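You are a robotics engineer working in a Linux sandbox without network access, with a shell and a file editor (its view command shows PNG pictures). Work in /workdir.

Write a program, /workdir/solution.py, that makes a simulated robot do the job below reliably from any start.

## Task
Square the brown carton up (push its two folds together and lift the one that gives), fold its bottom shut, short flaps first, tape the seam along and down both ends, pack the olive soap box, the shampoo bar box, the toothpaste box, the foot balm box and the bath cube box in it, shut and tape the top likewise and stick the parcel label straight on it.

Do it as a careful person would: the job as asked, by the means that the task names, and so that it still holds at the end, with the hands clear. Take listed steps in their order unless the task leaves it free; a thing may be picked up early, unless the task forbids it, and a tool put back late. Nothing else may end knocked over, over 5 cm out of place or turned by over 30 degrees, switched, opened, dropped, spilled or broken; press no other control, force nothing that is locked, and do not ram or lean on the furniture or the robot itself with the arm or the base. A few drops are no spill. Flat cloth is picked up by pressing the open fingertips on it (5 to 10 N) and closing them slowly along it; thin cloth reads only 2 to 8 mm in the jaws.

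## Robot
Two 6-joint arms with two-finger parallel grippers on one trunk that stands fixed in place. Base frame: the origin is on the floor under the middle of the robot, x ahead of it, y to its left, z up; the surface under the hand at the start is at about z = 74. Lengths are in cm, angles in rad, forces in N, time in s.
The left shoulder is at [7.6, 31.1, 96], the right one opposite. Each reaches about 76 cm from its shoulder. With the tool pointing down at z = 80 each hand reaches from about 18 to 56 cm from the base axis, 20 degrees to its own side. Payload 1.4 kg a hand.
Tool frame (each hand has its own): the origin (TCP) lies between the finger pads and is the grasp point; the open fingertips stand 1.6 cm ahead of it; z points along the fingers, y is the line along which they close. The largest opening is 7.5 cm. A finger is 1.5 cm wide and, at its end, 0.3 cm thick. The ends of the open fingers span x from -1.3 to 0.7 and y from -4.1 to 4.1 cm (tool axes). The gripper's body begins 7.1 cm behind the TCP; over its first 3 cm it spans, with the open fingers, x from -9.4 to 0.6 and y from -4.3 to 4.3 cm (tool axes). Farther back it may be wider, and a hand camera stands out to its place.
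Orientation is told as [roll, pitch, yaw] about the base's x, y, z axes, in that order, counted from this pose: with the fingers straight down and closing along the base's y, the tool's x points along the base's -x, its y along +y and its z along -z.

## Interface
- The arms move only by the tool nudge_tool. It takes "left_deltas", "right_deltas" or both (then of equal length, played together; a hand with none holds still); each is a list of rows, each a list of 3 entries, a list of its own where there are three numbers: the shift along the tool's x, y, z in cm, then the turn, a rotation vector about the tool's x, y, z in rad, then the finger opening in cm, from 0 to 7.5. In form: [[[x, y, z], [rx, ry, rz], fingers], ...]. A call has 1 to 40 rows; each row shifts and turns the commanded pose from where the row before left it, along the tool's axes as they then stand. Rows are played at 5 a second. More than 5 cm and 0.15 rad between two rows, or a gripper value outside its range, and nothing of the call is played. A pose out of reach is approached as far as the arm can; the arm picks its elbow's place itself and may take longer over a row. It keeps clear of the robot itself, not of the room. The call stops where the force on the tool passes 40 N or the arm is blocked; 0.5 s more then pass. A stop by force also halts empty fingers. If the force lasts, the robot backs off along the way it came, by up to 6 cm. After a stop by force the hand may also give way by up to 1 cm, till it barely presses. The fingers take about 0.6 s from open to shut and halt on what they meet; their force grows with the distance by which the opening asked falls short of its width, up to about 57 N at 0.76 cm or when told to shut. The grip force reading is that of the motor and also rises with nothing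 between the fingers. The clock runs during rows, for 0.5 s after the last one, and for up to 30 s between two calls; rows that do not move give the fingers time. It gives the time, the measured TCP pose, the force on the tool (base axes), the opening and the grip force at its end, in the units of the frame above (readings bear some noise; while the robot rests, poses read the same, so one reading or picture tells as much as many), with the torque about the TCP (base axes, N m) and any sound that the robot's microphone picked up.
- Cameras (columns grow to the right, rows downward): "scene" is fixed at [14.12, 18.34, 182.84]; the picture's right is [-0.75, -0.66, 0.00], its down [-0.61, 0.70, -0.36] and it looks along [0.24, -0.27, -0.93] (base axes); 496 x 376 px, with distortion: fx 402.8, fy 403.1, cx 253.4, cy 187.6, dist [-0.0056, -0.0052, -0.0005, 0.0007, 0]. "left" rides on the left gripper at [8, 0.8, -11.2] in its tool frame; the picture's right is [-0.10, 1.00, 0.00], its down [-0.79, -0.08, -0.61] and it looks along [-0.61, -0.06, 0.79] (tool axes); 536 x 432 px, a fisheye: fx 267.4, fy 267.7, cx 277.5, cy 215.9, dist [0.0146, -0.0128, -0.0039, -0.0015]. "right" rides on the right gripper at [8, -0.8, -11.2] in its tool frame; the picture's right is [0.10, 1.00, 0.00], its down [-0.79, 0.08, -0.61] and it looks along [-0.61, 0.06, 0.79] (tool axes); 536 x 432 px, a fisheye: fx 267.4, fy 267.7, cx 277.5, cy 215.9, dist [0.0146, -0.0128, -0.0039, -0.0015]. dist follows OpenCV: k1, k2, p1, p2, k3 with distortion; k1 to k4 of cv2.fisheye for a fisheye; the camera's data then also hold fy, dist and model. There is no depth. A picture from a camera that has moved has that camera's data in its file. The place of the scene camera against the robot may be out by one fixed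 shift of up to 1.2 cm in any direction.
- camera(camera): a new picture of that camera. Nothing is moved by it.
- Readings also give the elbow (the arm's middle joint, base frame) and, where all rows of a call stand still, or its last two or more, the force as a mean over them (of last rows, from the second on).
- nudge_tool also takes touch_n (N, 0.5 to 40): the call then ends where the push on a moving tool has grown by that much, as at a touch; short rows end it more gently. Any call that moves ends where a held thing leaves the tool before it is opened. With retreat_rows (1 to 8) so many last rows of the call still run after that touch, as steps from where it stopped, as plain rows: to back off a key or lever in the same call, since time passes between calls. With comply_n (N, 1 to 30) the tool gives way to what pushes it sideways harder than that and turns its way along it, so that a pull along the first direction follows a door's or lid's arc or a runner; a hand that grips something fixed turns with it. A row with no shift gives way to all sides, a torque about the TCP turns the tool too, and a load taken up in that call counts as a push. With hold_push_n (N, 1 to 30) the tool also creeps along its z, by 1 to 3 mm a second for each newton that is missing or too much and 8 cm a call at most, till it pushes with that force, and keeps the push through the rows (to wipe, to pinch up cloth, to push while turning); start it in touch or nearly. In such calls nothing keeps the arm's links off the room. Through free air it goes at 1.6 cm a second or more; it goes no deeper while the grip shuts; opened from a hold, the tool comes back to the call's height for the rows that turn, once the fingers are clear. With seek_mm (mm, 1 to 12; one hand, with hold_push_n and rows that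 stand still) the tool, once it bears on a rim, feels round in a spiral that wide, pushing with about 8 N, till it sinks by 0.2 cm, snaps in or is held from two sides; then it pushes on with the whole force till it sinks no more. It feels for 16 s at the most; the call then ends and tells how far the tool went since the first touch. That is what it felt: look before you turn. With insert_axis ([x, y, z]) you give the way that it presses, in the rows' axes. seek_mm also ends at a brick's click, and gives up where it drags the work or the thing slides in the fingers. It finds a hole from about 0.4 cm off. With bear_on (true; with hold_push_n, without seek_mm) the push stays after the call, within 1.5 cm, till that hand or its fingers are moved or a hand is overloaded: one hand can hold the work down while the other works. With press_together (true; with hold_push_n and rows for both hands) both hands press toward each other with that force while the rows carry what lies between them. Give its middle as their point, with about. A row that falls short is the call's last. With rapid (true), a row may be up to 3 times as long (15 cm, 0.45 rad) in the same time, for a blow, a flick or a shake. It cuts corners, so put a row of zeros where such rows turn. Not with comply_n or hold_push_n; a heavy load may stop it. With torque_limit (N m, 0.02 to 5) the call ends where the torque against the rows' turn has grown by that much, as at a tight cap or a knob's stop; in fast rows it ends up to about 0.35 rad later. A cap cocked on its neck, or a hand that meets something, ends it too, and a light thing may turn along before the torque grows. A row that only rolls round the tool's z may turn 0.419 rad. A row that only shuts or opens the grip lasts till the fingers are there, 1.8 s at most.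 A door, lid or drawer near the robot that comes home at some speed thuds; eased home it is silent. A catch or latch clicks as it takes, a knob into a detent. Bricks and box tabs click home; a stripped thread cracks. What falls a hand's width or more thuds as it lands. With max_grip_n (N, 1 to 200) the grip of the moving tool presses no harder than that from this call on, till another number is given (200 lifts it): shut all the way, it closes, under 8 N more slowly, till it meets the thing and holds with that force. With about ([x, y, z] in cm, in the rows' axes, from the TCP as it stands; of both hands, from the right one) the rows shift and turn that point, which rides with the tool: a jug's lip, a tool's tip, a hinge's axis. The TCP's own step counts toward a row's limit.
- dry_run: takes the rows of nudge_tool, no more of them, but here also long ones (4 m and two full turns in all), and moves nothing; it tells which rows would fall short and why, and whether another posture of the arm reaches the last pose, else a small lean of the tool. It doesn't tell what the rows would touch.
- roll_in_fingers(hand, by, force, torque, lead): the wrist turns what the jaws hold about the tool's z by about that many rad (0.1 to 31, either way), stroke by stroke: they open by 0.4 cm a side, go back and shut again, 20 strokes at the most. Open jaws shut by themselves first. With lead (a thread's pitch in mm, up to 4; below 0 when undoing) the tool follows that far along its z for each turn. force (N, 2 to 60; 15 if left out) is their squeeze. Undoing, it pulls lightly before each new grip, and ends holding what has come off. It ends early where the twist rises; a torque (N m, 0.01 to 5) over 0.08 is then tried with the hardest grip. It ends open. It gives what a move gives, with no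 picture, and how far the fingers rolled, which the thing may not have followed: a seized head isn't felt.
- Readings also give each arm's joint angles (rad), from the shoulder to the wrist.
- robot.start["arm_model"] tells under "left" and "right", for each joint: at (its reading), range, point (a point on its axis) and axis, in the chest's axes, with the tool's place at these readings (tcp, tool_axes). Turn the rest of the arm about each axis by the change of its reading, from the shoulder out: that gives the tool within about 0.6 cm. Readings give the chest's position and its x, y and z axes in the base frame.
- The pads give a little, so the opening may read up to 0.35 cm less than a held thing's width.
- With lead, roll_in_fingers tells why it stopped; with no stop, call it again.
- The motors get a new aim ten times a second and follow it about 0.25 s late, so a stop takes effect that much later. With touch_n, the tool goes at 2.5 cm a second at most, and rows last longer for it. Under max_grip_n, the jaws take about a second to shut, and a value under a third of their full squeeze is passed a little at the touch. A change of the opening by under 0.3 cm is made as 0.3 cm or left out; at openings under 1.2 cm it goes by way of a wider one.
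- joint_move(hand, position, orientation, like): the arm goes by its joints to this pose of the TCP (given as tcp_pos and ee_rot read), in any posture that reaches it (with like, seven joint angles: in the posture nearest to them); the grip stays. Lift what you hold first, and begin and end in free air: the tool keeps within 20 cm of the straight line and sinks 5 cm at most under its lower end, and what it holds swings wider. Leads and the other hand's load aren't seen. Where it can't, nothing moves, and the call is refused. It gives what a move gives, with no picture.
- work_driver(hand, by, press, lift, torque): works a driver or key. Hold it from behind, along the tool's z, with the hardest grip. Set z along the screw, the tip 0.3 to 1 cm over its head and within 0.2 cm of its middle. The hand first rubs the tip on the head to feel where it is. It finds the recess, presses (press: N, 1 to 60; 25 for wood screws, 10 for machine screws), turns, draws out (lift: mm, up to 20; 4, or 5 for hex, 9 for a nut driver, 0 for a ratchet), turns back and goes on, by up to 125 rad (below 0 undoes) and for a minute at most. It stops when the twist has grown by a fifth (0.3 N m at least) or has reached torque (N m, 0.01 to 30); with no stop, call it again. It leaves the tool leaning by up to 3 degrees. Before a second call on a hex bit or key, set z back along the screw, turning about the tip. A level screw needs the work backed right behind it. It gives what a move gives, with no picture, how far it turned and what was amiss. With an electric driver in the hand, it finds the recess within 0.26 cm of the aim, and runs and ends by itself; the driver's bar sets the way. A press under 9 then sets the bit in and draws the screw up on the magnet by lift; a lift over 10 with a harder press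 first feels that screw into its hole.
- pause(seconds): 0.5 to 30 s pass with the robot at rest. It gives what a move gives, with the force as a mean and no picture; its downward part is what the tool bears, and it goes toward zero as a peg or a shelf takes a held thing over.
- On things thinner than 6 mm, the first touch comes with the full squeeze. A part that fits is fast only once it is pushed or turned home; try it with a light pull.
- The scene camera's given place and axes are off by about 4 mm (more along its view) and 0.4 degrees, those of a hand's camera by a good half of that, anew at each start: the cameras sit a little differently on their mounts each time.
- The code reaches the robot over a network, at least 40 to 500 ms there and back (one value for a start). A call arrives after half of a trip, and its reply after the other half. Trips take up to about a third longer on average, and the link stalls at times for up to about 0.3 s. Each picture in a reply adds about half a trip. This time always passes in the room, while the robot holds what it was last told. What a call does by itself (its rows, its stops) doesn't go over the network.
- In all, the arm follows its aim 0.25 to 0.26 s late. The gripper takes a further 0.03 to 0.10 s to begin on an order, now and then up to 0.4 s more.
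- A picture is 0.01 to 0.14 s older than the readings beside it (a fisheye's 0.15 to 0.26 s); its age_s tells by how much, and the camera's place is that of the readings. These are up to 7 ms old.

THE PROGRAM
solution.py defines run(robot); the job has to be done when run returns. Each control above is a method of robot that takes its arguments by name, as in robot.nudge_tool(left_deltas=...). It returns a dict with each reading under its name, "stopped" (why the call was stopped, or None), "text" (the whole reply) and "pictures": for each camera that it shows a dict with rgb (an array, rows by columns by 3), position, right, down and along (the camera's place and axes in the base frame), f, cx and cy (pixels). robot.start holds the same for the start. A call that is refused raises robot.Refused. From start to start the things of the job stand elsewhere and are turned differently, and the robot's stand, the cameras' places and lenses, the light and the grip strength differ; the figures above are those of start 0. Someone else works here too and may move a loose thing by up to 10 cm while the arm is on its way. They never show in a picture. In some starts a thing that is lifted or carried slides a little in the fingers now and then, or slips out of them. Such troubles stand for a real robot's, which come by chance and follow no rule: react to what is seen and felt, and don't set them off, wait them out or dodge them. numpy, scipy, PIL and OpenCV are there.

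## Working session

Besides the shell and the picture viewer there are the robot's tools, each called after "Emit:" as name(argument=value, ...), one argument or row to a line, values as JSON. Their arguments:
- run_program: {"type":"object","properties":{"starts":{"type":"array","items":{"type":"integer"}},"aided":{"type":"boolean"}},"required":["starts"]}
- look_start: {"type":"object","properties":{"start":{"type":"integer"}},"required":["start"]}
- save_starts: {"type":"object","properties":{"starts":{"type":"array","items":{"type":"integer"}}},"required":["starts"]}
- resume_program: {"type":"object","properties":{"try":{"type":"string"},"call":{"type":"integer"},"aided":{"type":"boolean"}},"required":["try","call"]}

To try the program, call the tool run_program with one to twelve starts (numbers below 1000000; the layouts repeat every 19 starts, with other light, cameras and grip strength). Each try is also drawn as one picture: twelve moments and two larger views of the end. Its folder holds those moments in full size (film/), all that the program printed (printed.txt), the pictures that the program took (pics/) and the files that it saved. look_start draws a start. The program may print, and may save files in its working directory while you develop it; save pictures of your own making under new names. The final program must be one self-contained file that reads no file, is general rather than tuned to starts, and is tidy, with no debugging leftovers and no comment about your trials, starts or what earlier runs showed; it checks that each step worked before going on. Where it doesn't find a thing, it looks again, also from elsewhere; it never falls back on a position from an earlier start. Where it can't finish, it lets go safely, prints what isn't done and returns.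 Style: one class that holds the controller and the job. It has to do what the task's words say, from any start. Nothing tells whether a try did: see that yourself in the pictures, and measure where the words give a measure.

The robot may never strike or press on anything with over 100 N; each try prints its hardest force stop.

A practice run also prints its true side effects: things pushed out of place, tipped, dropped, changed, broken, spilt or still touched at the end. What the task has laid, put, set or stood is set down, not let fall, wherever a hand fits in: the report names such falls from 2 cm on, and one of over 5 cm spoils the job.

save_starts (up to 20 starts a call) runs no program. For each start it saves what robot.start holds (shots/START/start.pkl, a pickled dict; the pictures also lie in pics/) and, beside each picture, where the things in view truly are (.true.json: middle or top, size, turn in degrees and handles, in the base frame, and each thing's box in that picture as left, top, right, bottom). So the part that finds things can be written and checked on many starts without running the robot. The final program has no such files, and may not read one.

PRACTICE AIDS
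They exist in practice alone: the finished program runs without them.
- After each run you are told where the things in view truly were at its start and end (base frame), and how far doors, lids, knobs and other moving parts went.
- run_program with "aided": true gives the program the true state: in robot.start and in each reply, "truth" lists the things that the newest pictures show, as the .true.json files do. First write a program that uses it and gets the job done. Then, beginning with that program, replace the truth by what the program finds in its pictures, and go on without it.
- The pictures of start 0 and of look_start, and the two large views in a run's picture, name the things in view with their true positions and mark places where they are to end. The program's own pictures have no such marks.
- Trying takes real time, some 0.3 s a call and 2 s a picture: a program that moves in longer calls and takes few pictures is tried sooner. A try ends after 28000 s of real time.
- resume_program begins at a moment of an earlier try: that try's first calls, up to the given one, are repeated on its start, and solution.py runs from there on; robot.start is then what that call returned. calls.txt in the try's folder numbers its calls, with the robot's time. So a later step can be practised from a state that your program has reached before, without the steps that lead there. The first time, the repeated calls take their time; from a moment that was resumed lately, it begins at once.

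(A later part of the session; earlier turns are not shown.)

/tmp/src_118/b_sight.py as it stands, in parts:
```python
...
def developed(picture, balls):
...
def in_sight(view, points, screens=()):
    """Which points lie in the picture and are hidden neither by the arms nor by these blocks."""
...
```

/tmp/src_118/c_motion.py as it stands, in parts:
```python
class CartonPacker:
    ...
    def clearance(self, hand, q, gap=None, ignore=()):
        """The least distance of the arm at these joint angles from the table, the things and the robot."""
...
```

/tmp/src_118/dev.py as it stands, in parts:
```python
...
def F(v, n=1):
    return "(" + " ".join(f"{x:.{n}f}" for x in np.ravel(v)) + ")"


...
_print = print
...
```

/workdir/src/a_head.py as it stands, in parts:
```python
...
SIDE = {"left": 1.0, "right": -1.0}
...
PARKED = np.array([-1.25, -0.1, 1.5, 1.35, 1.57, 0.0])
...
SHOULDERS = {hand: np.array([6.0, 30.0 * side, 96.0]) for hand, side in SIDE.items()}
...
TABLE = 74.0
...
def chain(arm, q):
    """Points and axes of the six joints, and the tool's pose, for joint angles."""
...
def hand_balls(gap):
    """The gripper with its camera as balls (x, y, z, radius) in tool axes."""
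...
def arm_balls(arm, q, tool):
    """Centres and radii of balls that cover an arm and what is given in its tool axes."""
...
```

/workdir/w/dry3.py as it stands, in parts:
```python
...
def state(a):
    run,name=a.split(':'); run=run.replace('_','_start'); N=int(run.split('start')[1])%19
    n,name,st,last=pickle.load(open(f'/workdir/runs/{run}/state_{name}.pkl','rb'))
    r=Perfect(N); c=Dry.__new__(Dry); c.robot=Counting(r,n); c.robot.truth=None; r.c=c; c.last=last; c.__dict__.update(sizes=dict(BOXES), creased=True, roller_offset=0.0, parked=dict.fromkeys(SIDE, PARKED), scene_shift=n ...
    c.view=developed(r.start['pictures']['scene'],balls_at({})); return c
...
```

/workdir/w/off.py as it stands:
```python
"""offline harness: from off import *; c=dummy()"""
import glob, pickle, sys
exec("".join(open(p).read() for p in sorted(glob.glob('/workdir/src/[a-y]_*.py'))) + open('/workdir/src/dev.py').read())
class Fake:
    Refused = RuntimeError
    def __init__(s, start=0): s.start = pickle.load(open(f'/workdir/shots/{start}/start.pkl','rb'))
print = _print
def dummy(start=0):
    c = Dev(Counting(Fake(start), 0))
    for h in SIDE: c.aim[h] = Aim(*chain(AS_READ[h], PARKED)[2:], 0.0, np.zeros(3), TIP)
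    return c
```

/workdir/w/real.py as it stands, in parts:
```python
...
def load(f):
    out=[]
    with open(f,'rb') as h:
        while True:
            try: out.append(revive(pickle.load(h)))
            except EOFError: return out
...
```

```bash
cd /workdir; cat src/h_clear.py | sed -n '1,/    def flat_place/p'; sed -n '/    def slide_carton/,$p' src/h_clear.py
```

```text
    # ---------------------------------------------------------------- making room

    def room(self, points, ignore=()):
        """The least distance of these points from the things."""
        return min(block_distance(block, points).min() for name, blocks in self.blocks.items()
                   if name not in ignore for block in blocks)

    def table_margin(self, points):
        return min(cv2.pointPolygonTest(self.table, (float(x), float(y)), True) for x, y in points)

    def push_round(self, name):
        """Turns a box that lies crosswise at the end of the arms' reach till it points at a shoulder: one of its ends
        is pushed away, or drawn nearer with the fingers hooked over it."""
        box, pose = self.blocks[name][0], self.poses[name]

        def away(hand):
            return unit((box.centre - SHOULDERS[hand]) * [1, 1, 0])

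        def swing(hand, quarter, angle):
            """The box's pivot, the spot to push, the way to push it, and the turn that comes of it."""
            end = turned(UP, 90 * quarter) @ box.R[:, 0]
            turn = angle * np.sign(np.cross(end, away(hand))[2])
            way, length = np.sign(turn) * np.cross(UP, end), box.half[quarter % 2]
            return box.centre - 0.8 * length * end, 1.5 * length * end - box.half[1 - quarter % 2] * way, way, turn

        def cost(hand, *option):
            pivot, _, _, turn = swing(hand, *option)
            self.set_pose(name, [*(pivot + turned(UP, turn) @ (box.centre - pivot))[:2], pose[2] + turn])
            cramped = max(-self.room(outline(self.blocks[name]), (name,)), 0)
            grips = self.box_grips(name, hand, loosely=True) if cramped < 1.7 else []
            self.set_pose(name, pose)
            return 0.5 * (hand == "right") + (option[1] < 0) + abs(turn) / 100 + 2 * cramped - grips[0][0] if grips else np.inf

        def plan(hand, option, *posture):
            pivot, spot, way, turn = swing(hand, *option)
            R = tilted(*posture, away(hand))
            steps = (((0, 3.5, 4), (0, 2.2, 0.2), (0, 0.1, 0.2), (0.5, 0.1, 0.2), (1, 0.1, 0.2), (1, 2, 0.5), (1, 3, 4))
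                     if option[1] > 0 else ((0, 0, 4), (0, 1.4, 2), (0, 1.4, 0.2), (0.5, 1.6, 0), (1, 1.6, 0), (1, 2, 2), (1, 2, 4)))
            return [fingertip(pivot + turned(UP, share * turn) @ (spot - off * way) + z * UP, R, 0.0) for share, off, z in steps]

        pushing = choices(graded((90, 180, 270)), graded(range(40, 71, 10), 50, 60), graded((-15, 0, 15), 0, 50))
        hooking = choices(graded((180,)), graded(range(35, 56, 5), 35, 30), graded((0,)))
        found = []
        for hand in SIDE:
            swings = itertools.product((0, 1, 2, 3) if box.half[0] < 3 else (0, 2), (-50, -35, 20, 35, 50, 65))
            options = [(price + more, (option, *posture)) for option in swings if (price := cost(hand, *option)) < np.inf
                       for more, posture in (pushing if option[1] > 0 else hooking)]
            found += [(score, hand, aims) for score, _, aims in self.ranked(hand, plan, sorted(options), (name,), enough=1.0)]
        if not found:
            raise NoWay(f"there is no way to reach the {name}")
        _, hand, aims = max(found, key=lambda f: f[0])
        self.park(OTHER[hand])
        self.travel(**{hand: aims[0]})
        self.move(**{hand: aims[1:]}, step=1.2)
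        self.locate(name)

    def drag(self, name):
        """Presses on a box or the gun that lies where it cannot be taken, and drags it toward where it is well reached."""
        box, goal, force = self.blocks[name][0], HANDY["left"], 5.0
        if name == "gun":
            roll, top = self.blocks[name][2].centre, corners(self.blocks[name][2:8])[:, 2].max()
            box, goal, force = level_block(*roll[:2], top - 2.5, (3, 3, 5)), HANDY["right"], 10.0
        lying = outline(self.blocks[name])
        homeward, start = (goal - box.centre) * [1, 1, 0], self.room(lying, (name,))

        def cost(shift):
            way = [lying + share * shift for share in (0.2, 0.4, 0.6, 0.8, 1)]
            room, off = min(self.room(points, (name,)) for points in way), np.linalg.norm(homeward - shift)
            if room < min(start, 0.7) or off > np.linalg.norm(homeward) - 3 or self.table_margin(way[-1][:, :2]) < 1:
                return np.inf
            return max(off - 16, 0) / 4 + max(2.5 - room, 0) / 2 + np.linalg.norm(shift) / 20

        def plan(hand, shift, share, spin, lean):
            away = unit((box.centre - SHOULDERS[hand]) * [1, 1, 0])
            spot = box.centre + box.half[2] * UP - share * away / np.max(np.abs(away @ box.R)[:2] / (box.half[:2] - 1.1))
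            R, pull = tilted(spin, lean, 0, away), force * (0.36 * unit(shift) - UP)
            return [fingertip(spot + t * np.array(shift) + z * UP, R, 0.0, push) for t, z, push in
                    ((0, 3, None), (0, -0.5, None), (0, 0, -force * UP), (0.1, 0, pull), (0.55, 0, pull), (1, 0, pull), (1, 3, None))]

        shifts = [length * turned(UP, turn) @ unit(homeward) for length in (6, 10, 14, 18) for turn in range(-60, 61, 15)]
        shifts = sorted((price, tuple(shift)) for shift in shifts if (price := cost(shift)) < np.inf)[:8]
        options = choices(shifts, graded((0, 0.5, 1, -1), 0, 1.5), graded((90, 150, 180, 210, 270)),
                          graded((-30, -15, 0, 15, *range(30, 61, 5)), 0, 40))
        hand, option = self.choose(SIDE, plan, options, "reach the " + name, ignore=(name,), need=0.2, enough=1.0)
        aims = plan(hand, *option)
        self.park(OTHER[hand])
        self.travel(**{hand: aims[0]})
        self.move(**{hand: aims[1:3]}, step=1.0)
        self.dbg("pressed", hand)  #dbg
        if self.point(hand)[2] > box.centre[2]:
            self.move(**{hand: aims[3:-1]}, step=1.2, rest=1)
            self.set_pose(name, self.poses[name] + option[0])
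        self.dbg("drawn", hand)  #dbg
        self.move(**{hand: [self.shifted(hand, z * UP) for z in (0, 3)]}, step=1.5)
        self.locate(name)

    def topple(self, name):
        """Pushes over a box that has come to stand on edge."""
        nearer = min(SIDE, key=lambda hand: np.linalg.norm(self.blocks[name][0].centre - SHOULDERS[hand]))
        if self.look_at(nearer, self.blocks[name][0].centre, 26):
            self.confirm(name, nearer)
        box = self.blocks[name][0]
        if self.sizes[name] == BOXES[name]:
            return

        def cost(side):
            fallen = box._replace(centre=box.centre + side * (box.half[2] + 2.5) * box.R[:, 1], half=box.half[[0, 2, 2]])
            points = outline([fallen], 3.0)
            return max(2 - self.room(points, (name,)), 0) + max(3 - self.table_margin(points[:, :2]), 0)

        def plan(_, side, *posture):
            way = side * box.R[:, 1]
            spot = box.centre + (box.half[2] - 0.9) * UP - box.half[1] * way
            return [fingertip(spot + ahead * way + z * UP, tilted(*posture, way), 0.0)
                    for ahead, z in ((-2.5, 4), (-2.5, 0), (5.5, 0), (3.5, 4))]

        options = choices([(cost(side), side) for side in (1, -1)], graded(range(0, 360, 45)),
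                          graded(range(0, 61, 15), 30, 40), graded(range(-50, 51, 25), 0, 80))
        hand, option = self.choose(SIDE, plan, options, "lay the " + name + " flat", ignore=(name,))
        aims = plan(hand, *option)
        self.park(OTHER[hand])
        self.travel(**{hand: aims[0]})
        self.move(**{hand: aims[1:]}, step=1.2)
        self.locate(name)

    def fetch(self, name, within=68):
        """Brings a box beside the site and so near to the left shoulder, if need be by way of the right hand."""
        for _ in range(6):
            places = self.free_places("left", name, within)
            if not places:
                break
            with contextlib.suppress(NoWay):
                return self.put_aside("left", name, places)
            self.park("left")
            far = self.far(name)
            if far < 52 and self.box_grips(name, "left"):
                break
            with contextlib.suppress(NoWay):
                self.put_aside("right", name, self.free_places("right", name, max(far - 3, 49)))
                self.park("right")
                continue
            with contextlib.suppress(NoWay):
                self.drag(name)
                continue
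            self.push_round(name)
        raise NoWay(f"there is no way to bring the {name} beside the site")

    def far(self, name):
        return np.linalg.norm(self.poses[name][:2] - SHOULDERS["left"][:2])

    def work_room(self):
        """The room that the work on the carton takes."""
        sweep = self.flat_sweep(self.flat_place(("gun", *BOXES))) if self.carton.shear < 10 else []
        return [*SITE, *sweep]

    def in_the_way(self, name, site):
        return name in self.blocks and name not in self.packed and (
            min(block_distance(block, outline(self.blocks[name])).min() for block in site) < 0 or self.far(name) > 69)

    def clear_site(self, wait=False):
        """Moves the boxes that are in the carton's way, and brings far ones nearer where there is room."""
        site = self.work_room()
        for name in sorted(set(BOXES) - set(self.packed), key=self.far):
            if self.sizes[name] != BOXES[name]:
                self.topple(name)
            must = self.in_the_way(name, site)
            try:
                if must or self.far(name) > max(REACHES[name] - 3, 58):
                    self.fetch(name, 68 if must or not self.box_grips(name, "left", loosely=True) else 56)
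            except NoWay:
                if must and not wait:
                    raise

    @staticmethod
    def flat_sweep(pose):
        """The room that the flat carton and the hands at its folds take up."""
        return moved([level_block(0, 0, 78, (39, 26, 8)), level_block(0, 3, 78, (54, 12, 8))], *pose)

    def flat_cost(self, pose, ignore=()):
        """How ill a pose suits the flat carton for being squared up."""
        (place, yaw), u = self.site("flat"), heading(pose[2])
        off = (pose - [*place, yaw + 2.0 * (pose[0] - place[0])]) / [4.0, 6.0, 7.0]
        reach = self.solved("left", [fingertip([*pose[:2], TABLE] - 22 * u, leaning(u, 30, np.cross(u, UP)))])[1][0]
        cramped = max(2.0 - self.room(outline(self.flat_sweep(pose)), (*CARTON, *ignore)), 0)
        return off @ off + cramped ** 2 + (max(0.35 - reach, 0) / 0.15) ** 2

    def flat_place(self, ignore=()):
    def slide_carton(self, place, yaw):
        """Presses on the flat or the shut carton with both hands and slides it to a place, round what is in the way,
        or as far toward it as the arms reach."""
        start, shut = self.carton, self.carton.shear > 10
        top, drag, over = (self.seam()[0][2], 3.0, 7) if shut else (TABLE + 3 * CARD, 2.2, 4)
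        shift, swing = np.array([*(place - start.centre[:2]), 0.0]), wrapped(yaw - bearing(start.R[:, 0]), 180)

        def slid(x, y, turn):
            return start._replace(centre=start.centre + shift * [x, y, 0], R=turned(UP, turn * swing) @ start.R)

        def way(via):
            return [slid(*shares) for shares in (*np.linspace(0, via, 4)[1:], *np.linspace(via, 1, 4)[1:])]

        def worth(via):
            rooms = [min(self.room(outline(panels(tube)), CARTON), 3.0) for tube in way(via)]
            return sum(rooms) - np.abs(np.array(via) - 0.5).sum()

        stages = way(max(itertools.product((0.5, 0.0, 1.0), repeat=3), key=worth))

        def plan(hand, along, aside, *posture):
            def pressing(tube, z, push):
                spot = tube.centre - SIDE[hand] * along * tube.R[:, 0] + aside * np.cross(UP, tube.R[:, 0])
                R = tube.R @ start.R.T @ tilted(*posture, 0, heading(-40 * SIDE[hand]))
                return fingertip([*spot[:2], top + z], R, 2.0, -push * UP)

            aims = [pressing(tube, 0, 7) for tube in (start, *stages)]
            pulls = [b._replace(push=b.push + drag * unit(b.p + b.R @ TIP - a.p - a.R @ TIP + 1e-6))
                     for a, b in itertools.pairwise(aims)]
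            return [pressing(start, over, 0), aims[0], *pulls, aims[-1], *(pressing(stages[-1], z, 0) for z in (0, over))]

        alongs, asides = ([np.copysign(9, -start.R[1, 0])], (-5, 5)) if shut else (range(0, 17, 4), (-5, 0, 5, 10))
        options = choices(graded(alongs, 12, 30), graded(asides, 0, 25),
                          graded((0, 180)) + [(0.3, 90), (0.3, 270)], graded(range(-20, 51, 10), 0, 60))
        while True:
            try:
                chosen = self.choose_pair(plan, options, "slide the carton", CARTON, count=30, need=0.0, enough=0.0)
                break
            except NoWay:
                if len(stages) < 3:
                    raise
                del stages[-2:]
        aims = {hand: plan(hand, *chosen[hand]) for hand in SIDE}
        self.approach(**{hand: aims[hand][0] for hand in SIDE})
        self.move(**{hand: aims[hand][1] for hand in SIDE}, step=1.5)
        self.dbg("pressed", *SIDE)  #dbg
        self.move(**{hand: aims[hand][2:-3] for hand in SIDE}, step=1.5, rest=2)
        self.dbg("slid", *SIDE)  #dbg
        self.move(**{hand: aims[hand][-3:] for hand in SIDE}, step=1.5)
        self.note(stages[-1])
        if not shut:
            self.poses["flat"] = np.array([*stages[-1].centre[:2], bearing(stages[-1].R[:, 0])])
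```

```bash
cd /workdir; cat src/g_boxes.py; grep -n "def site" -A12 src/*.py | cut -c1-170; grep -n "def is_at" -A8 src/*.py | cut -c1-170; grep -n "^SITES\|^REACHES\|^PLACES" -A3 src/a_head.py
```

```text
    # ---------------------------------------------------------------- the boxes

    @staticmethod
    def box_grip(box, quarter, pitch, offset):
        """The tool's pose at a box, and the box's width between the fingers."""
        x = turned(UP, 90 * quarter) @ box.R[:, 0]
        spot = box.centre + offset * x + (box.half[2] - 0.3) * UP
        return Aim(spot, leaning(x, pitch, x), 7.5), 2 * box.half[1 - quarter % 2]

    @staticmethod
    def before(aim, share):
        """An aim on the way to a grip, from which the hand's camera sees the box."""
        return aim._replace(p=aim.p + share * (2.5 * UP - 5.5 * aim.R[:, 2]))

    @staticmethod
    def as_load(box, aim):
        r = box.half.min()
        spread = [np.linspace(r - half, half - r, int(half / r + 0.99)) for half in box.half]
        centres = (box.centre + np.array(list(itertools.product(*spread))) @ box.R.T - aim.p) @ aim.R
        return Load(np.column_stack([centres, np.full(len(centres), r + 0.2)]), (box.centre - aim.p) @ aim.R, 0.7)

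    def box_grips(self, name, hand, loosely=False):
        """The ways in which a hand can take a box, the best first; loosely, also near its ends."""
        box = self.blocks[name][0]

        def plan(_, *grip):
            aim = self.box_grip(box, *grip)[0]
            return [self.before(aim, 1.0), self.before(aim, 0.5), aim, aim._replace(p=aim.p + 6 * UP)]

        spares = [min(box.half[0] - 1.6, 2.6)] + [min(box.half[0] - 1.1, 4.0)] * loosely
        options = choices(graded((0, 1, 2, 3) if box.half[0] < 3 else (0, 2)), graded(range(-55, 41, 5), -20, 200),
                          graded([0, *spares, *np.negative(spares)], 0, 10))
        return self.ranked(hand, plan, options, (name,), need=0.2, enough=1.0, count=len(options))

    def pick(self, hand, name, grip):
        """Takes a box and lifts it."""
        aim = self.box_grip(self.blocks[name][0], *grip)[0]
        self.travel(**{hand: self.before(aim, 1.0)}, rest=2)
        self.confirm(name, hand)
        if self.sizes[name] != BOXES[name]:
            raise Trouble(f"the {name} stands on edge")
        box = self.blocks[name][0]
        aim, width = self.box_grip(box, *grip)
        self.move(**{hand: [self.before(aim, 0.6), aim]}, step=2.0)
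        self.come_down(hand)
        self.fingers(hand, 0.0, rest=5, max_grip_n=14)
        self.dbg("picked " + name, hand)  #dbg
        if not -0.8 < self.opening(hand) - width < 0.6:
            raise Trouble(f"the {name} is not in the fingers")
        self.held[hand], self.carrying[hand] = self.as_load(box, aim), (name, grip)
        del self.blocks[name]
        out = max(17.5 - corners([box])[:, 0].min(), 0) * AHEAD
        self.move(**{hand: [self.shifted(hand, out + z * UP) for z in (0.7, 6)]}, step=2.0)

    def let_go(self, hand, name, box, gap):
        self.held[hand] = self.carrying[hand] = None
        self.fingers(hand, gap)
        self.blocks[name], self.poses[name] = [box], np.array([*box.centre[:2], bearing(box.R[:, 0])])

    def pack(self, name):
        """Sets a box down at its place in the carton, leaning so that the hand keeps to the carton's middle."""
        hand, box = "left", self.blocks[name][0]
        along, side, inner, roll, height = PLACES[name]
        _, d, across = self.seam()
        floor = np.array([*self.carton.centre[:2], TABLE + 2 * CARD + height])

        def setting(grip, tilt, up, share=1.0, back=0.0):
            aim, width = self.box_grip(box, *grip)
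            lying = turned(UP, bearing(d) - bearing(box.R[:, 0]) - 90 * grip[0])
            turn = turned(d, -side * roll * share) @ turned(across, tilt) @ lying
            low = ((corners([box]) - box.centre) @ turn[2]).min()
            aside = side * (inner + width / 2) * across
            centre = floor + (along - back) * d + share * aside * np.cos(np.radians(1.6 * roll)) + (up - low) * UP
            flat = Block(floor + along * d + aside + box.half[2] * UP, lying @ box.R, box.half)
            return Aim(centre + turn @ (aim.p - box.centre), turn @ aim.R, width + 1.1), flat

        def plan(_, grip, tilt, back):
            return [setting(grip, tilt, *step)[0] for step in
                    ((0.1,), (2, 1, back), (4.5, 1, back), (7.5, 0.75, back), (10.5, 0.5, back), (19.3 - height, 0.3, back))]

        grips = [(-score, option) for score, option, _ in self.box_grips(name, hand) if min(along, option[2]) < 0]
        options = choices(grips, graded((-8, -4, 0, 4, 8, 12), 0, 40), graded((0, -0.8), 0, 10))
        option = self.choose([hand], plan, options, "pack the " + name, ignore=("carton", *BOXES), need=-0.5, enough=3)[1]
        aims = plan(hand, *option)
        print("      clear", [self.nearest(hand, a) for a in aims], "tcp", F([(aims[0].p - floor) @ v for v in (d, across, UP)]))  #dbg
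        self.pick(hand, name, option[0])
        carried = [aim._replace(gap=0.0) for aim in aims]
        self.approach(left=carried[-1])
        for k in (4, 3, 2, 1, 0):
            self.move(left=carried[k], step=2.0)
            high = self.pose(hand)[0][2] - aims[k].p[2]
            if high > 1.6:
                break
        self.dbg("set " + name, hand)  #dbg
        if high > 1.6 and self.pose(hand)[0][2] - aims[0].p[2] > 2.4 + 0.3 * self.tries:
            self.move(left=carried[min(k + 2, 5):], step=2.0)
            raise Trouble(f"the {name} does not go down into the carton")
        if high > 1.0:
            self.move(left=self.shifted(hand, (high - 0.5) * UP))
        self.let_go(hand, name, setting(*option[:2], 0)[1], aims[0].gap)
        self.move(left=[self.shifted(hand, 2.5 * UP), *aims[3:]])

    def contents(self):
        """What shows in the open carton from above: tint and light on a grid at the height of the boxes."""
        view = self.see_carton()
        top, d, across = self.seam()
        if any(self.look_at("left", top - 7 * UP, far, slant=13) for far in (38, 42)):
            view = self.look("left")
        along, aside = np.meshgrid(np.arange(-10.5, 10.6, 0.5), np.arange(-7.0, 7.1, 0.5))
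        pixels = project(view, top - 7 * UP + along[..., None] * d + aside[..., None] * across)
        return np.stack([sampled(layer, pixels) for layer in (view.tint[..., 0], view.tint[..., 1], 0.4 * view.light)], -1)

    @staticmethod
    def lying(name, spot, turn):
        """A box on a spot of the table, turned so far from pointing at the left shoulder."""
        return level_block(*spot[:2], TABLE + BOXES[name][2] / 2, BOXES[name], bearing(spot - SHOULDERS["left"]) + turn)

    def places_for(self, hand, name, within, gone):
        """Where a hand may set a box down, so near to the left shoulder, and what it costs. The left hand keeps off
        the site, the right one within the reach of both."""
        site, far = self.work_room(), {each: np.hypot(*(self.spots - SHOULDERS[each]).T[:2]) for each in SIDE}
        reach = np.maximum(*far.values()) - 45
        if hand == "left":
            reach = np.abs(far[hand] - 42) + 30 * (far[hand] > REACHES[name])

        def cost(k, turn):
            points = outline([self.lying(name, self.spots[k], turn)], 3.0)
            if hand == "left" and min(block_distance(block, points).min() for block in site) < 1.0:
                return np.inf
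            margin, room = self.table_margin(points[points[:, 2] < TABLE + 0.1, :2]), self.room(points, (name, *gone))
            return np.inf if margin < 0.5 or room < 1 else (max(6 - room, 0) ** 2 / 9 + max(6 - margin, 0) / 3 + reach[k] / 12
                                                           + abs(turn) / (60 if far[hand][k] < 58 else 12))

        places = [(cost(k, turn), (tuple(self.spots[k]), turn)) for k in np.flatnonzero(far["left"] < within)
                  for turn in (0, -30, 30, -60, 60)]
        return sorted(place for place in places if place[0] < 10)[:200]

    def free_places(self, hand, name, within=68):
        """The places for a box, each with what it costs to find places for the other boxes after it."""
        site = self.work_room()
        waiting = [other for other in BOXES if hand == "left" and other != name and self.in_the_way(other, site)]
        own = self.places_for(hand, name, within, waiting)
        if not (own and waiting):
            return own[:60]
        names, prices, places = zip(*((each, *place) for each in (name, *waiting)
                                      for place in (own if each == name else self.places_for(hand, each, 68, [name, *waiting]))))
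        grid = np.array([(x, y, TABLE + 1.5) for x in range(15, 80) for y in range(-10, 62)])
        boxes = [self.lying(each, *place) for each, place in zip(names, places)]
        taken = np.float32([block_distance(box, grid) < 0 for box in boxes])
        needed = np.float32([np.any([block_distance(block, grid) < 1 for block in self.room_at(box)], 0) for box in boxes])
        clash = needed @ taken.T + taken @ needed.T > 0
        least = np.inf
        for _ in range(100):
            blocked, total = clash[:len(own)], np.array(prices[:len(own)])
            for other in self.random.permutation(waiting):
                costs = np.where(blocked | (np.array(names) != other), 20, prices)
                best = (costs + self.random.uniform(0, 3, len(prices))).argmin(1)
                blocked, total = blocked | clash[best], total + costs[range(len(own)), best]
            least = np.minimum(least, total)
        return sorted(zip(least, places))[:60]

    @staticmethod
    def room_at(box):
        """The room that a box and the left hand at it take. Where the hand reaches far, its camera hangs low."""
        far = np.hypot(*(box.centre - SHOULDERS["left"])[:2]) > 58
        return [box, box._replace(half=np.array([1.5, 4.3, 1.5])),
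                Block(box.centre - 14.5 * far * box.R[:, 0], box.R, np.full(3, 1.5))]

    def put_aside(self, hand, name, places):
        """Sets a box down at the best of these places."""
        box = level_block(*self.poses[name][:2], TABLE + BOXES[name][2] / 2, BOXES[name], self.poses[name][2])

        def setting(grip, spot, turn, half):
            aim, flat = self.box_grip(box, *grip)[0], self.lying(name, spot, turn + half - 90 * (grip[0] % 2))
            return Aim(flat.centre + flat.R @ box.R.T @ (aim.p - box.centre), flat.R @ box.R.T @ aim.R, 7.5), flat

        def plan(_, grip, place, half):
            aim = setting(grip, *place, half)[0]
            return [aim, aim._replace(p=aim.p + 6 * UP)]

        if self.held[hand]:
            grips = [(0.0, self.carrying[hand][1])]
        else:
            grips = [(-score, option) for score, option, _ in self.box_grips(name, hand, loosely=True)]
        options = choices(grips, places, graded((0, 180)))
        with self.unloaded(hand):
            option = self.choose([hand], plan, options, "move the " + name, ignore=(name,), need=0.3, enough=1.0)[1]
        if not self.held[hand]:
            self.pick(hand, name, option[0])
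        down, over = plan(hand, *option)
        self.travel(**{hand: over._replace(gap=0.0)})
        self.move(**{hand: down._replace(gap=0.0)}, step=2.0)
        self.let_go(hand, name, setting(option[0], *option[1], option[2])[1], 7.5)
        self.move(**{hand: over})
        self.dbg_thing(name, self.poses[name])  #dbg
src/e_job.py:5:    def site(name):
src/e_job.py-6-        return np.array(SITES[name][:2]), SITES[name][2]
src/e_job.py-7-
src/e_job.py-8-    def is_at(self, name, cm=2.5, degrees=7):
src/e_job.py-9-        place, yaw = self.site(name)
src/e_job.py-10-        return (np.linalg.norm(self.carton.centre[:2] - place) < cm
src/e_job.py-11-                and abs(wrapped(bearing(self.carton.R[:, 0]) - yaw, 180)) < degrees)
src/e_job.py-12-
src/e_job.py-13-    def note(self, tube):
src/e_job.py-14-        """Takes the carton to be there and in that shape."""
src/e_job.py-15-        self.carton = tube
src/e_job.py-16-        self.keep_clear_of(tube)
src/e_job.py-17-
src/e_job.py:8:    def is_at(self, name, cm=2.5, degrees=7):
src/e_job.py-9-        place, yaw = self.site(name)
src/e_job.py-10-        return (np.linalg.norm(self.carton.centre[:2] - place) < cm
src/e_job.py-11-                and abs(wrapped(bearing(self.carton.R[:, 0]) - yaw, 180)) < degrees)
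src/e_job.py-12-
src/e_job.py-13-    def note(self, tube):
src/e_job.py-14-        """Takes the carton to be there and in that shape."""
src/e_job.py-15-        self.carton = tube
src/e_job.py-16-        self.keep_clear_of(tube)
58:PLACES = {"shampoo bar box": (-7.3, 1, 1.0, 24, 0), "foot balm box": (-7.5, -1, 0.7, 14, 0),
59-          "olive soap box": (0.7, 1, 1.1, 22, 0), "bath cube box": (0.6, -1, 0.7, 12, 0),
60-          "toothpaste box": (-3.7, 1, 1.6, 12, 3.0)}
61-# How far from the left shoulder each box may lie for the grip with which it is packed.
62:REACHES = {"bath cube box": 56, "olive soap box": 58, "toothpaste box": 66, "foot balm box": 68, "shampoo bar box": 68}
63-GUN_GRIP = np.array([-5.6, -1.66, -0.3])  # in the gun's axes: x to its nose, y to its roll, z off its side plate
64-GUN_RESTS = {0: (0, 0.0), 90: (6, -0.7), 180: (0, 0.0), -90: (20, 1.0)}  # rolled so far: its nose's pitch, its grip's rise
65-GUN_ROLLER = np.array([14.15, -4.8, 0.0])
--
70:SITES = {"flat": (44.5, -11.0, -98), "fold": (41.0, -4.0, -90), "tape": (39.7, -7.0, -33), "pack": (40.0, 0.0, -41)}
71-SITE = [Block(np.array([x, y, TABLE]), Rotation.from_euler("z", yaw, degrees=True).as_matrix(), np.array([*half, 10.0]))
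72-        for x, y, yaw, half in ((0, -33, 0, (50, 50)), (0, -44, 0, (61, 50)), (50, 6, 45, (7.8, 7.8)))]  # kept free for that
73-HANDY = {"left": np.array([42.0, 25.0, TABLE]), "right": np.array([36.0, -48.0, TABLE])}  # where a hand takes things with ease
```

```bash
cd /workdir; for r in runs/{095,097,099,100,101,102,103,104,105,106,107,108,109,111}_start*; do [ -f $r/log.txt ] || continue; grep -H -i "slipped" $r/log.txt | head -3 | cut -c1-170; done 2>/dev/null | head -50; ls runs | cut -d_ -f1 | sort | uniq -c | awk '$1>=6' | tr '\n' ' '; sed -n '/    def lead_by_flaps/,/    def shear_square/p;/    def swing_round/,/    def tip_over/p' src/e_job.py
```

```text
runs/095_start302/log.txt:!! TROUBLE room 59 the gun has slipped out of the fingers | stopped in row 3 (right hand): the held thing left the tool; the commanded pose is n
runs/095_start302/log.txt:Trouble: the gun has slipped out of the fingers.
runs/095_start302/log.txt:!! TROUBLE room 116 the foot balm box has slipped out of the fingers | stopped in row 15 (left hand): the held thing left the tool; the commande
runs/095_start311/log.txt:!! TROUBLE room 71 the olive soap box has slipped out of the fingers | stopped in row 5 (left hand): the held thing left the tool; the commanded
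runs/095_start311/log.txt:Trouble: the olive soap box has slipped out of the fingers.
runs/101_start302/log.txt:!! TROUBLE room 102 the foot balm box has slipped out of the fingers | stopped in row 5 (left hand): the held thing left the tool; the commanded
runs/101_start302/log.txt:Trouble: the foot balm box has slipped out of the fingers.
runs/101_start302/log.txt:!! TROUBLE room 115 the foot balm box has slipped out of the fingers | stopped in row 14 (left hand): the held thing left the tool; the commande
runs/101_start317/log.txt:!! TROUBLE room 108 the foot balm box has slipped out of the fingers | stopped in row 18 (right hand): the held thing left the tool; the command
runs/101_start317/log.txt:Trouble: the foot balm box has slipped out of the fingers.
runs/101_start337/log.txt:!! TROUBLE room 69 the shampoo bar box has slipped out of the fingers | stopped in row 4 (left hand): the held thing left the tool; the commande
runs/101_start337/log.txt:Trouble: the shampoo bar box has slipped out of the fingers.
runs/101_start349/log.txt:!! TROUBLE room 78 the toothpaste box has slipped out of the fingers | stopped in row 4 (left hand): the held thing left the tool; the commanded
runs/101_start349/log.txt:Trouble: the toothpaste box has slipped out of the fingers.
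runs/101_start349/log.txt:!! TROUBLE p1 293 the shampoo bar box has slipped out of the fingers | None | play < play < move < travel
runs/108_start319/log.txt:!! TROUBLE room 95 the foot balm box has slipped out of the fingers | stopped in row 1 (left hand): the held thing left the tool; the commanded 
runs/108_start319/log.txt:Trouble: the foot balm box has slipped out of the fingers.
runs/108_start358/log.txt:!! TROUBLE room 115 the toothpaste box has slipped out of the fingers | stopped in row 4 (left hand): the held thing left the tool; the commande
runs/108_start358/log.txt:Trouble: the toothpaste box has slipped out of the fingers.
runs/108_start358/log.txt:!! TROUBLE tape2 522 the gun has slipped out of the fingers | stopped in row 32 (right hand): the held thing left the tool; the commanded pose i
runs/109_start338/log.txt:!! TROUBLE room 72 the shampoo bar box has slipped out of the fingers | stopped in row 4 (left hand): the held thing left the tool; the commande
runs/109_start338/log.txt:Trouble: the shampoo bar box has slipped out of the fingers.
runs/109_start338/log.txt:!! TROUBLE room 86 the shampoo bar box has slipped out of the fingers | stopped in row 4 (left hand): the held thing left the tool; the commande
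runs/109_start367/log.txt:!! TROUBLE p1 295 the shampoo bar box has slipped out of the fingers | None | play < play < move < pick
runs/109_start367/log.txt:Trouble: the shampoo bar box has slipped out of the fingers.
runs/109_start367/log.txt:!! TROUBLE p2 336 the foot balm box has slipped out of the fingers | None | play < play < move < pick
runs/109_start368/log.txt:!! TROUBLE tape1 179 the gun has slipped out of the fingers | stopped in row 5 (right hand): the held thing left the tool; the commanded pose is
runs/109_start368/log.txt:Trouble: the gun has slipped out of the fingers.
runs/109_start368/log.txt:!! TROUBLE tape2 467 the gun has slipped out of the fingers | stopped in row 5 (right hand): the held thing left the tool; the commanded pose is
runs/109_start376/log.txt:!! TROUBLE room 90 the toothpaste box has slipped out of the fingers | stopped in row 7 (left hand): the held thing left the tool; the commanded
runs/109_start376/log.txt:Trouble: the toothpaste box has slipped out of the fingers.
runs/109_start376/log.txt:!! TROUBLE tape1 587 the gun has slipped out of the fingers | stopped in row 5 (right hand): the held thing left the tool; the commanded pose is
runs/111_start385/log.txt:!! TROUBLE room 87 the foot balm box has slipped out of the fingers | stopped in row 4 (left hand): the held thing left the tool; the commanded 
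runs/111_start385/log.txt:Trouble: the foot balm box has slipped out of the fingers.
runs/111_start385/log.txt:!! TROUBLE p5 481 the toothpaste box has slipped out of the fingers | None | play < play < move < pick
runs/111_start386/log.txt:!! TROUBLE room 59 the gun has slipped out of the fingers | stopped in row 1 (right hand): the held thing left the tool; the commanded pose is n
runs/111_start386/log.txt:Trouble: the gun has slipped out of the fingers.
runs/111_start386/log.txt:!! TROUBLE tape1 204 the gun has slipped out of the fingers | stopped in row 10 (right hand): the held thing left the tool; the commanded pose i
runs/111_start389/log.txt:!! TROUBLE room 86 the olive soap box has slipped out of the fingers | stopped in row 4 (left hand): the held thing left the tool; the commanded
runs/111_start389/log.txt:Trouble: the olive soap box has slipped out of the fingers.
runs/111_start389/log.txt:!! TROUBLE p3 322 the olive soap box has slipped out of the fingers | None | play < play < move < pick
      6 073       6 074       6 075      12 077      12 080      12 086      12 087      12 089      12 095      12 101      12 108      12 109      12 111      12 118     def lead_by_flaps(self, short, *legs, alone=False):
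        """Takes the standing carton through stages by two facing flaps, or by one alone, and rests between the legs."""
        start, stages = self.carton, [tube for leg in legs for tube in leg]
        sides = self.ends(stages[len(stages) // 2 - 1], 0 if short else 1)

        def grasp(grip, tube, gap, back=0.0):
            k, side, sweep, offset, bend = grip
            crease, (out, along, up) = side_of(tube, k)[0], flap_of(tube, k, -bend).R.T
            R = turned(along, 1.4 * back * (bend > 0)) @ turned(out, sweep) @ frame(-up, side * along)
            return Aim(crease + offset * along + 5.8 * up - bend * 0.1 * (gap > 0) * out + back * UP, R, gap)

        def plan(_, *grip):
            return [grasp(grip, start, 4.5, 4.8), grasp(grip, start, 4.5), *(grasp(grip, tube, 0.0) for tube in stages),
                    grasp(grip, stages[-1], 3.2), grasp(grip, stages[-1], 3.2, 4.8)]

        def grips(*ks):
            holds = choices(graded(ks), graded((1, -1)), graded(range(-70, 71, 10), 0, 60),
                            graded((0,) if short else (-7, -3.5, 0, 3.5, 7), 0, 30))
            holds = [(cost, hold) for cost, hold in holds if body_gap(grasp((*hold, 0), start, 4.5), panels(start)) > -0.4]
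            return [(cost, (*hold, bend)) for cost, (hold, bend) in choices(holds, graded(range(0, 21, 5), 0, 20))]

        what = "take the carton by its flaps"
        if alone:
            chosen = dict([self.choose(SIDE, plan, grips(*sides.values()), what, ignore=CARTON)])
        else:
            chosen = self.choose_pair(plan, {hand: grips(sides[hand]) for hand in SIDE}, what, CARTON)
        aims = {hand: iter(plan(hand, *grip)) for hand, grip in chosen.items()}

        def following(count):
            return {hand: list(itertools.islice(aims[hand], count)) for hand in aims}

        self.approach(**following(1))
        self.move(**following(1), step=2.0)
        self.move(**{hand: self.aim[hand]._replace(gap=0.0) for hand in aims}, rest=4, max_grip_n=45)
        self.dbg("gripped", *aims)  #dbg
        if min(self.opening(hand) for hand in aims) < 0.12:
            raise Trouble("the carton's flaps are not in the fingers")
        for leg in legs:
            if not self.move(**following(len(leg)), step=2.0, turn=0.08):
                raise Trouble("the carton does not follow the hands")
            self.dbg("led", *aims)  #dbg
            if leg is not legs[-1]:
                self.wait(10)
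        self.move(**following(1), rest=2)
        self.move(**following(1), step=2.0)
        self.note(stages[-1])

    def on_the_way(self, place, yaw, t, shear):
        """The standing carton, so far on its way to a place."""
        start = self.carton
        return start._replace(centre=(1 - t) * start.centre + t * np.array([*place, start.centre[2]]), shear=shear,
                              R=turned(UP, t * wrapped(yaw - bearing(start.R[:, 0]), 180)) @ start.R)

    def shear_square(self, place, yaw):
    def swing_round(self, place, yaw):
        """Takes the standing carton to a place, or halfway where the arms reach no farther; if need be with one hand."""
        for alone, share in itertools.product((False, True), (1.0, 0.5)):
            with contextlib.suppress(NoWay):
                stages = [self.on_the_way(place, yaw, share * t, self.carton.shear) for t in (0.25, 0.5, 0.75, 1)]
                return self.lead_by_flaps(False, stages, alone=alone)
        raise NoWay("there is no way to take the carton by its flaps")

    def tip_over(self):
```

```bash
cd /workdir; cat w/dry3.py; cat w/s45.py | head -40; sed -n '/^def outline/,/^def /p' src/a_head.py src/b_sight.py | head -14; sed -n '/    def label_shows/,/    def [a-z_]*(/p' src/j_label.py
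```

```text
"""dry3.py 077_223:p2,077_226:p2 'stage;stage' [-v] : plans from a real state"""
from dry2 import *
from off import _print
def state(a):
    run,name=a.split(':'); run=run.replace('_','_start'); N=int(run.split('start')[1])%19
    n,name,st,last=pickle.load(open(f'/workdir/runs/{run}/state_{name}.pkl','rb'))
    r=Perfect(N); c=Dry.__new__(Dry); c.robot=Counting(r,n); c.robot.truth=None; r.c=c; c.last=last; c.__dict__.update(sizes=dict(BOXES), creased=True, roller_offset=0.0, parked=dict.fromkeys(SIDE, PARKED), scene_shift=np.zeros(3), body_margin=0.0); c.__dict__.update(revive(st)); c.blocks.pop("robot",None); c.sizes["gun"]=c.sizes.get("gun") or 0; c.acts=[]
    c.view=developed(r.start['pictures']['scene'],balls_at({})); return c
if __name__=="__main__":
  for a in sys.argv[1].split(','):
    t0=time.time(); c=state(a)
    try:
        for st in sys.argv[2].split(";"): eval("c."+st)
        res="ok"
    except Trouble as e: res="TROUBLE "+st+" "+str(e)+" | "+" < ".join(f.name for f in traceback.extract_tb(e.__traceback__)[::-1][:4])
    _print(a,res,*c.acts,f"cpu={time.time()-t0:.0f}",flush=True)
"""slipped gun: can it be made ready?"""
from dry3 import *
from off import _print
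rng=np.random.default_rng(int(sys.argv[1])); n=0
while n<int(sys.argv[2]):
    a=rng.choice(["109_367:fold2","109_352:fold2","109_370:fold1","109_373:fold2","109_368:fold1","109_378:fold2"])
    c=state(a); pose=np.array([rng.uniform(56,69),rng.uniform(-70,-26),rng.uniform(40,140)])
    if c.room(outline(moved(bulk_of("gun"),*pose)),("gun",))<0: continue
    n+=1; c.set_pose("gun",pose); t0=time.time()
    try: c.ready_gun(); c.take_gun(); res="ok"
    except Trouble as e: res="TROUBLE "+str(e)+" | "+" < ".join(f.name for f in traceback.extract_tb(e.__traceback__)[::-1][:3])
    h=moved([level_block(-5.6,-1.66,76.9,(1,1,1))],*pose)[0].centre
    _print(a,F(pose,0),"far",round(np.hypot(*(h-SHOULDERS["right"])[:2])),"cross",round(wrapped(pose[2]-bearing(h-SHOULDERS["right"]))),res,*c.acts,f"cpu={time.time()-t0:.0f}",flush=True)
c=state("109_367:fold2"); c.set_pose("gun",[65,-35,93]); c.ready_gun(); _print(*c.acts)
def outline(blocks, step=2.0):
    """Points along all edges of these blocks."""
    points = []
    for block in blocks:
        for axis in range(3):
            line = np.linspace(-1, 1, int(2 * block.half[axis] / step) + 2)
            grid = np.meshgrid(*(line if k == axis else (-1, 1) for k in range(3)))
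            points.append(block.centre + (np.stack(grid, -1).reshape(-1, 3) * block.half) @ block.R.T)
    return np.vstack(points)


# ---- pictures ----
# A picture: its tint (log of red and of blue over green) and its light (log), both against the table's grey;
# the camera's place, axes (columns: right, down, along) and lens; the balls that cover the robot's arms.
    def label_shows(self):
        """Whether the label is seen to lie on the carton."""
        self.park()
        return self.find("label", self.look("scene"), self.carton.centre[:2], 9)

    def press_label(self):
```

```bash
cd /workdir; cat > w/s49.py <<'EOF'
"""how much of the carton's sites do the parked arms hide, per scene camera?"""
from dry3 import *
from off import _print
import json, glob
cams={}
for f in sorted(glob.glob('/workdir/runs/*_start*/pics/000_scene.json'))+sorted(glob.glob('/workdir/shots/*/pics/*scene.json')):
    j=json.load(open(f))
    if 'position' in j: cams[int(f.split('/')[3].split('start')[-1])]=j
c=state("111_385:p1")
grid=np.array([(x,y,TABLE+5) for x in range(20,75,5) for y in range(-60,46,5)])
site=np.array([(x,y,TABLE+z) for x in range(28,55,3) for y in range(-17,10,3) for z in (10,18)])
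for q2,q3 in ((-0.1,1.5),(0.3,1.3),(0.3,1.5),(0.6,1.2),(0.6,1.5),(0.9,1.5),(0.9,1.8),(-0.6,1.2),(-0.9,1.0)):
    q=np.array([-1.25,q2,q3,1.35,1.57,0]); r=chain(c.arms["left"],q); ce,ra=arm_balls(c.arms["left"],q,hand_balls(7.5))
    _print(q2,q3,"tcp",F(r[2],0),"top",round((ce[:,2]+ra).max()),"low",round((ce[8:,2]-ra[8:]).min()),"out",round((np.hypot(*(ce-SHOULDERS['left']).T[:2])+ra).max()), "clear", F(c.clearance("left",q[None],7.5,())))
def seen(view,hand,q,pts):
    ce,ra=arm_balls(c.arms[hand],q,hand_balls(7.5))
    return in_sight(view._replace(balls=np.column_stack([ce,ra+2.5])),pts)
for s,j in sorted(cams.items()):
    view=developed(dict(j,rgb=np.full((376,496,3),120,np.uint8)),np.zeros((1,4))); out=[]
    base=in_sight(view,site).mean()
    for hand in SIDE:
        old=[np.array([sw,*PARKED[1:]]) for sw in (-1.25,-1.6,-1.95,-2.3)]
        new=old+[np.array([sw,q2,q3,1.35,1.57,0]) for sw in (-1.25,-1.6,-1.95,-2.3) for q2,q3 in ((0.6,1.8),(-0.6,1.2))]
        a=max(old,key=lambda q: seen(view,hand,q,grid).sum()+3*q[0])
        b=max(old,key=lambda q: seen(view,hand,q,grid).sum()+seen(view,hand,q,site).sum()+3*q[0])
        d=max(new,key=lambda q: seen(view,hand,q,grid).sum()+seen(view,hand,q,site).sum()+3*q[0]-8*(q[1]!=-0.1))
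        if base-seen(view,hand,a,site).mean()>0.005 or d[1]!=-0.1: out.append((hand,[(F(q[:3]),round(seen(view,hand,q,site).mean(),2),round(seen(view,hand,q,grid).mean(),2)) for q in (a,b,d)]))
    if out or base<0.99: _print(s,F(j['position'],0),round(base,2),out)
EOF
w/py s49.py
```

```text
-0.1 1.5 tcp (14 57 109) top 137 low 107 out 36 clear (4.9)
0.3 1.3 tcp (16 63 102) top 131 low 101 out 47 clear (4.9)
0.3 1.5 tcp (15 59 98) top 130 low 96 out 46 clear (4.9)
0.6 1.2 tcp (17 66 94) top 127 low 93 out 53 clear (4.9)
0.6 1.5 tcp (15 58 89) top 125 low 87 out 49 clear (4.9)
0.9 1.5 tcp (13 55 81) top 118 low 79 out 49 clear (4.9)
0.9 1.8 tcp (11 46 82) top 117 low 78 out 42 clear (0.0)
-0.6 1.2 tcp (11 46 129) top 150 low 123 out 20 clear (4.9)
-0.9 1.0 tcp (6 32 137) top 150 low 125 out 28 clear (-1.2)
311 (-38 166 224) 1.0 [('left', [('(-1.9 -0.1 1.5)', np.float64(0.96), np.float64(0.86)), ('(-1.9 -0.1 1.5)', np.float64(0.96), np.float64(0.86)), ('(-2.3 0.6 1.8)', np.float64(1.0), np.float64(1.0))])]
407 (-62 139 229) 1.0 [('left', [('(-2.3 -0.1 1.5)', np.float64(0.64), np.float64(0.83)), ('(-2.3 -0.1 1.5)', np.float64(0.64), np.float64(0.83)), ('(-2.3 0.6 1.8)', np.float64(1.0), np.float64(0.98))])]
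```

```bash
cd /workdir; cat > w/s50.py <<'EOF'
from dry3 import *
from off import _print
import json, glob
c=state("111_385:p1")
grid=np.array([(x,y,TABLE+5) for x in range(20,75,5) for y in range(-60,46,5)])
site=np.array([(x,y,TABLE+z) for x in range(28,55,3) for y in range(-17,10,3) for z in (10,18)])
def seen(view,hand,q,pts):
    ce,ra=arm_balls(c.arms[hand],q,hand_balls(7.5))
    return in_sight(view._replace(balls=np.column_stack([ce,ra+2.5])),pts).mean()
for f in ('/workdir/shots/311/pics/000_scene.json','/workdir/runs/118_start407/pics/000_scene.json'):
    j=json.load(open(glob.glob(f.replace('000_scene','*scene'))[0]))
    view=developed(dict(j,rgb=np.full((376,496,3),120,np.uint8)),np.zeros((1,4)))
    for q2,q3 in ((-0.1,1.5),(0.3,1.3),(0.3,1.5),(0.45,1.3),(0.45,1.5),(0.6,1.2),(0.6,1.5)):
        _print(q2,q3,[F([seen(view,"left",np.array([sw,q2,q3,1.35,1.57,0]),p) for p in (site,grid)],2) for sw in (-1.25,-1.6,-1.95,-2.3)])
EOF
w/py s50.py
```

```text
-0.1 1.5 ['(0.25 0.56)', '(0.72 0.72)', '(0.96 0.86)', '(0.97 0.86)']
0.3 1.3 ['(0.46 0.62)', '(0.84 0.79)', '(1.00 0.93)', '(1.00 0.97)']
0.3 1.5 ['(0.54 0.66)', '(0.85 0.81)', '(1.00 0.94)', '(1.00 0.97)']
0.45 1.3 ['(0.63 0.69)', '(0.90 0.84)', '(1.00 0.97)', '(1.00 1.00)']
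0.45 1.5 ['(0.69 0.71)', '(0.93 0.86)', '(1.00 0.97)', '(1.00 1.00)']
0.6 1.2 ['(0.81 0.76)', '(0.97 0.88)', '(1.00 0.98)', '(1.00 1.00)']
0.6 1.5 ['(0.86 0.77)', '(0.98 0.90)', '(1.00 0.98)', '(1.00 1.00)']
-0.1 1.5 ['(0.09 0.55)', '(0.28 0.64)', '(0.54 0.78)', '(0.64 0.83)']
0.3 1.3 ['(0.55 0.65)', '(0.69 0.73)', '(0.81 0.86)', '(0.93 0.91)']
0.3 1.5 ['(0.62 0.67)', '(0.74 0.76)', '(0.86 0.88)', '(0.95 0.93)']
0.45 1.3 ['(0.80 0.71)', '(0.90 0.79)', '(0.95 0.90)', '(1.00 0.95)']
0.45 1.5 ['(0.83 0.74)', '(0.91 0.81)', '(0.96 0.91)', '(1.00 0.95)']
0.6 1.2 ['(0.96 0.75)', '(0.98 0.83)', '(0.99 0.93)', '(1.00 0.98)']
0.6 1.5 ['(0.96 0.78)', '(0.99 0.85)', '(1.00 0.93)', '(1.00 0.98)']
```

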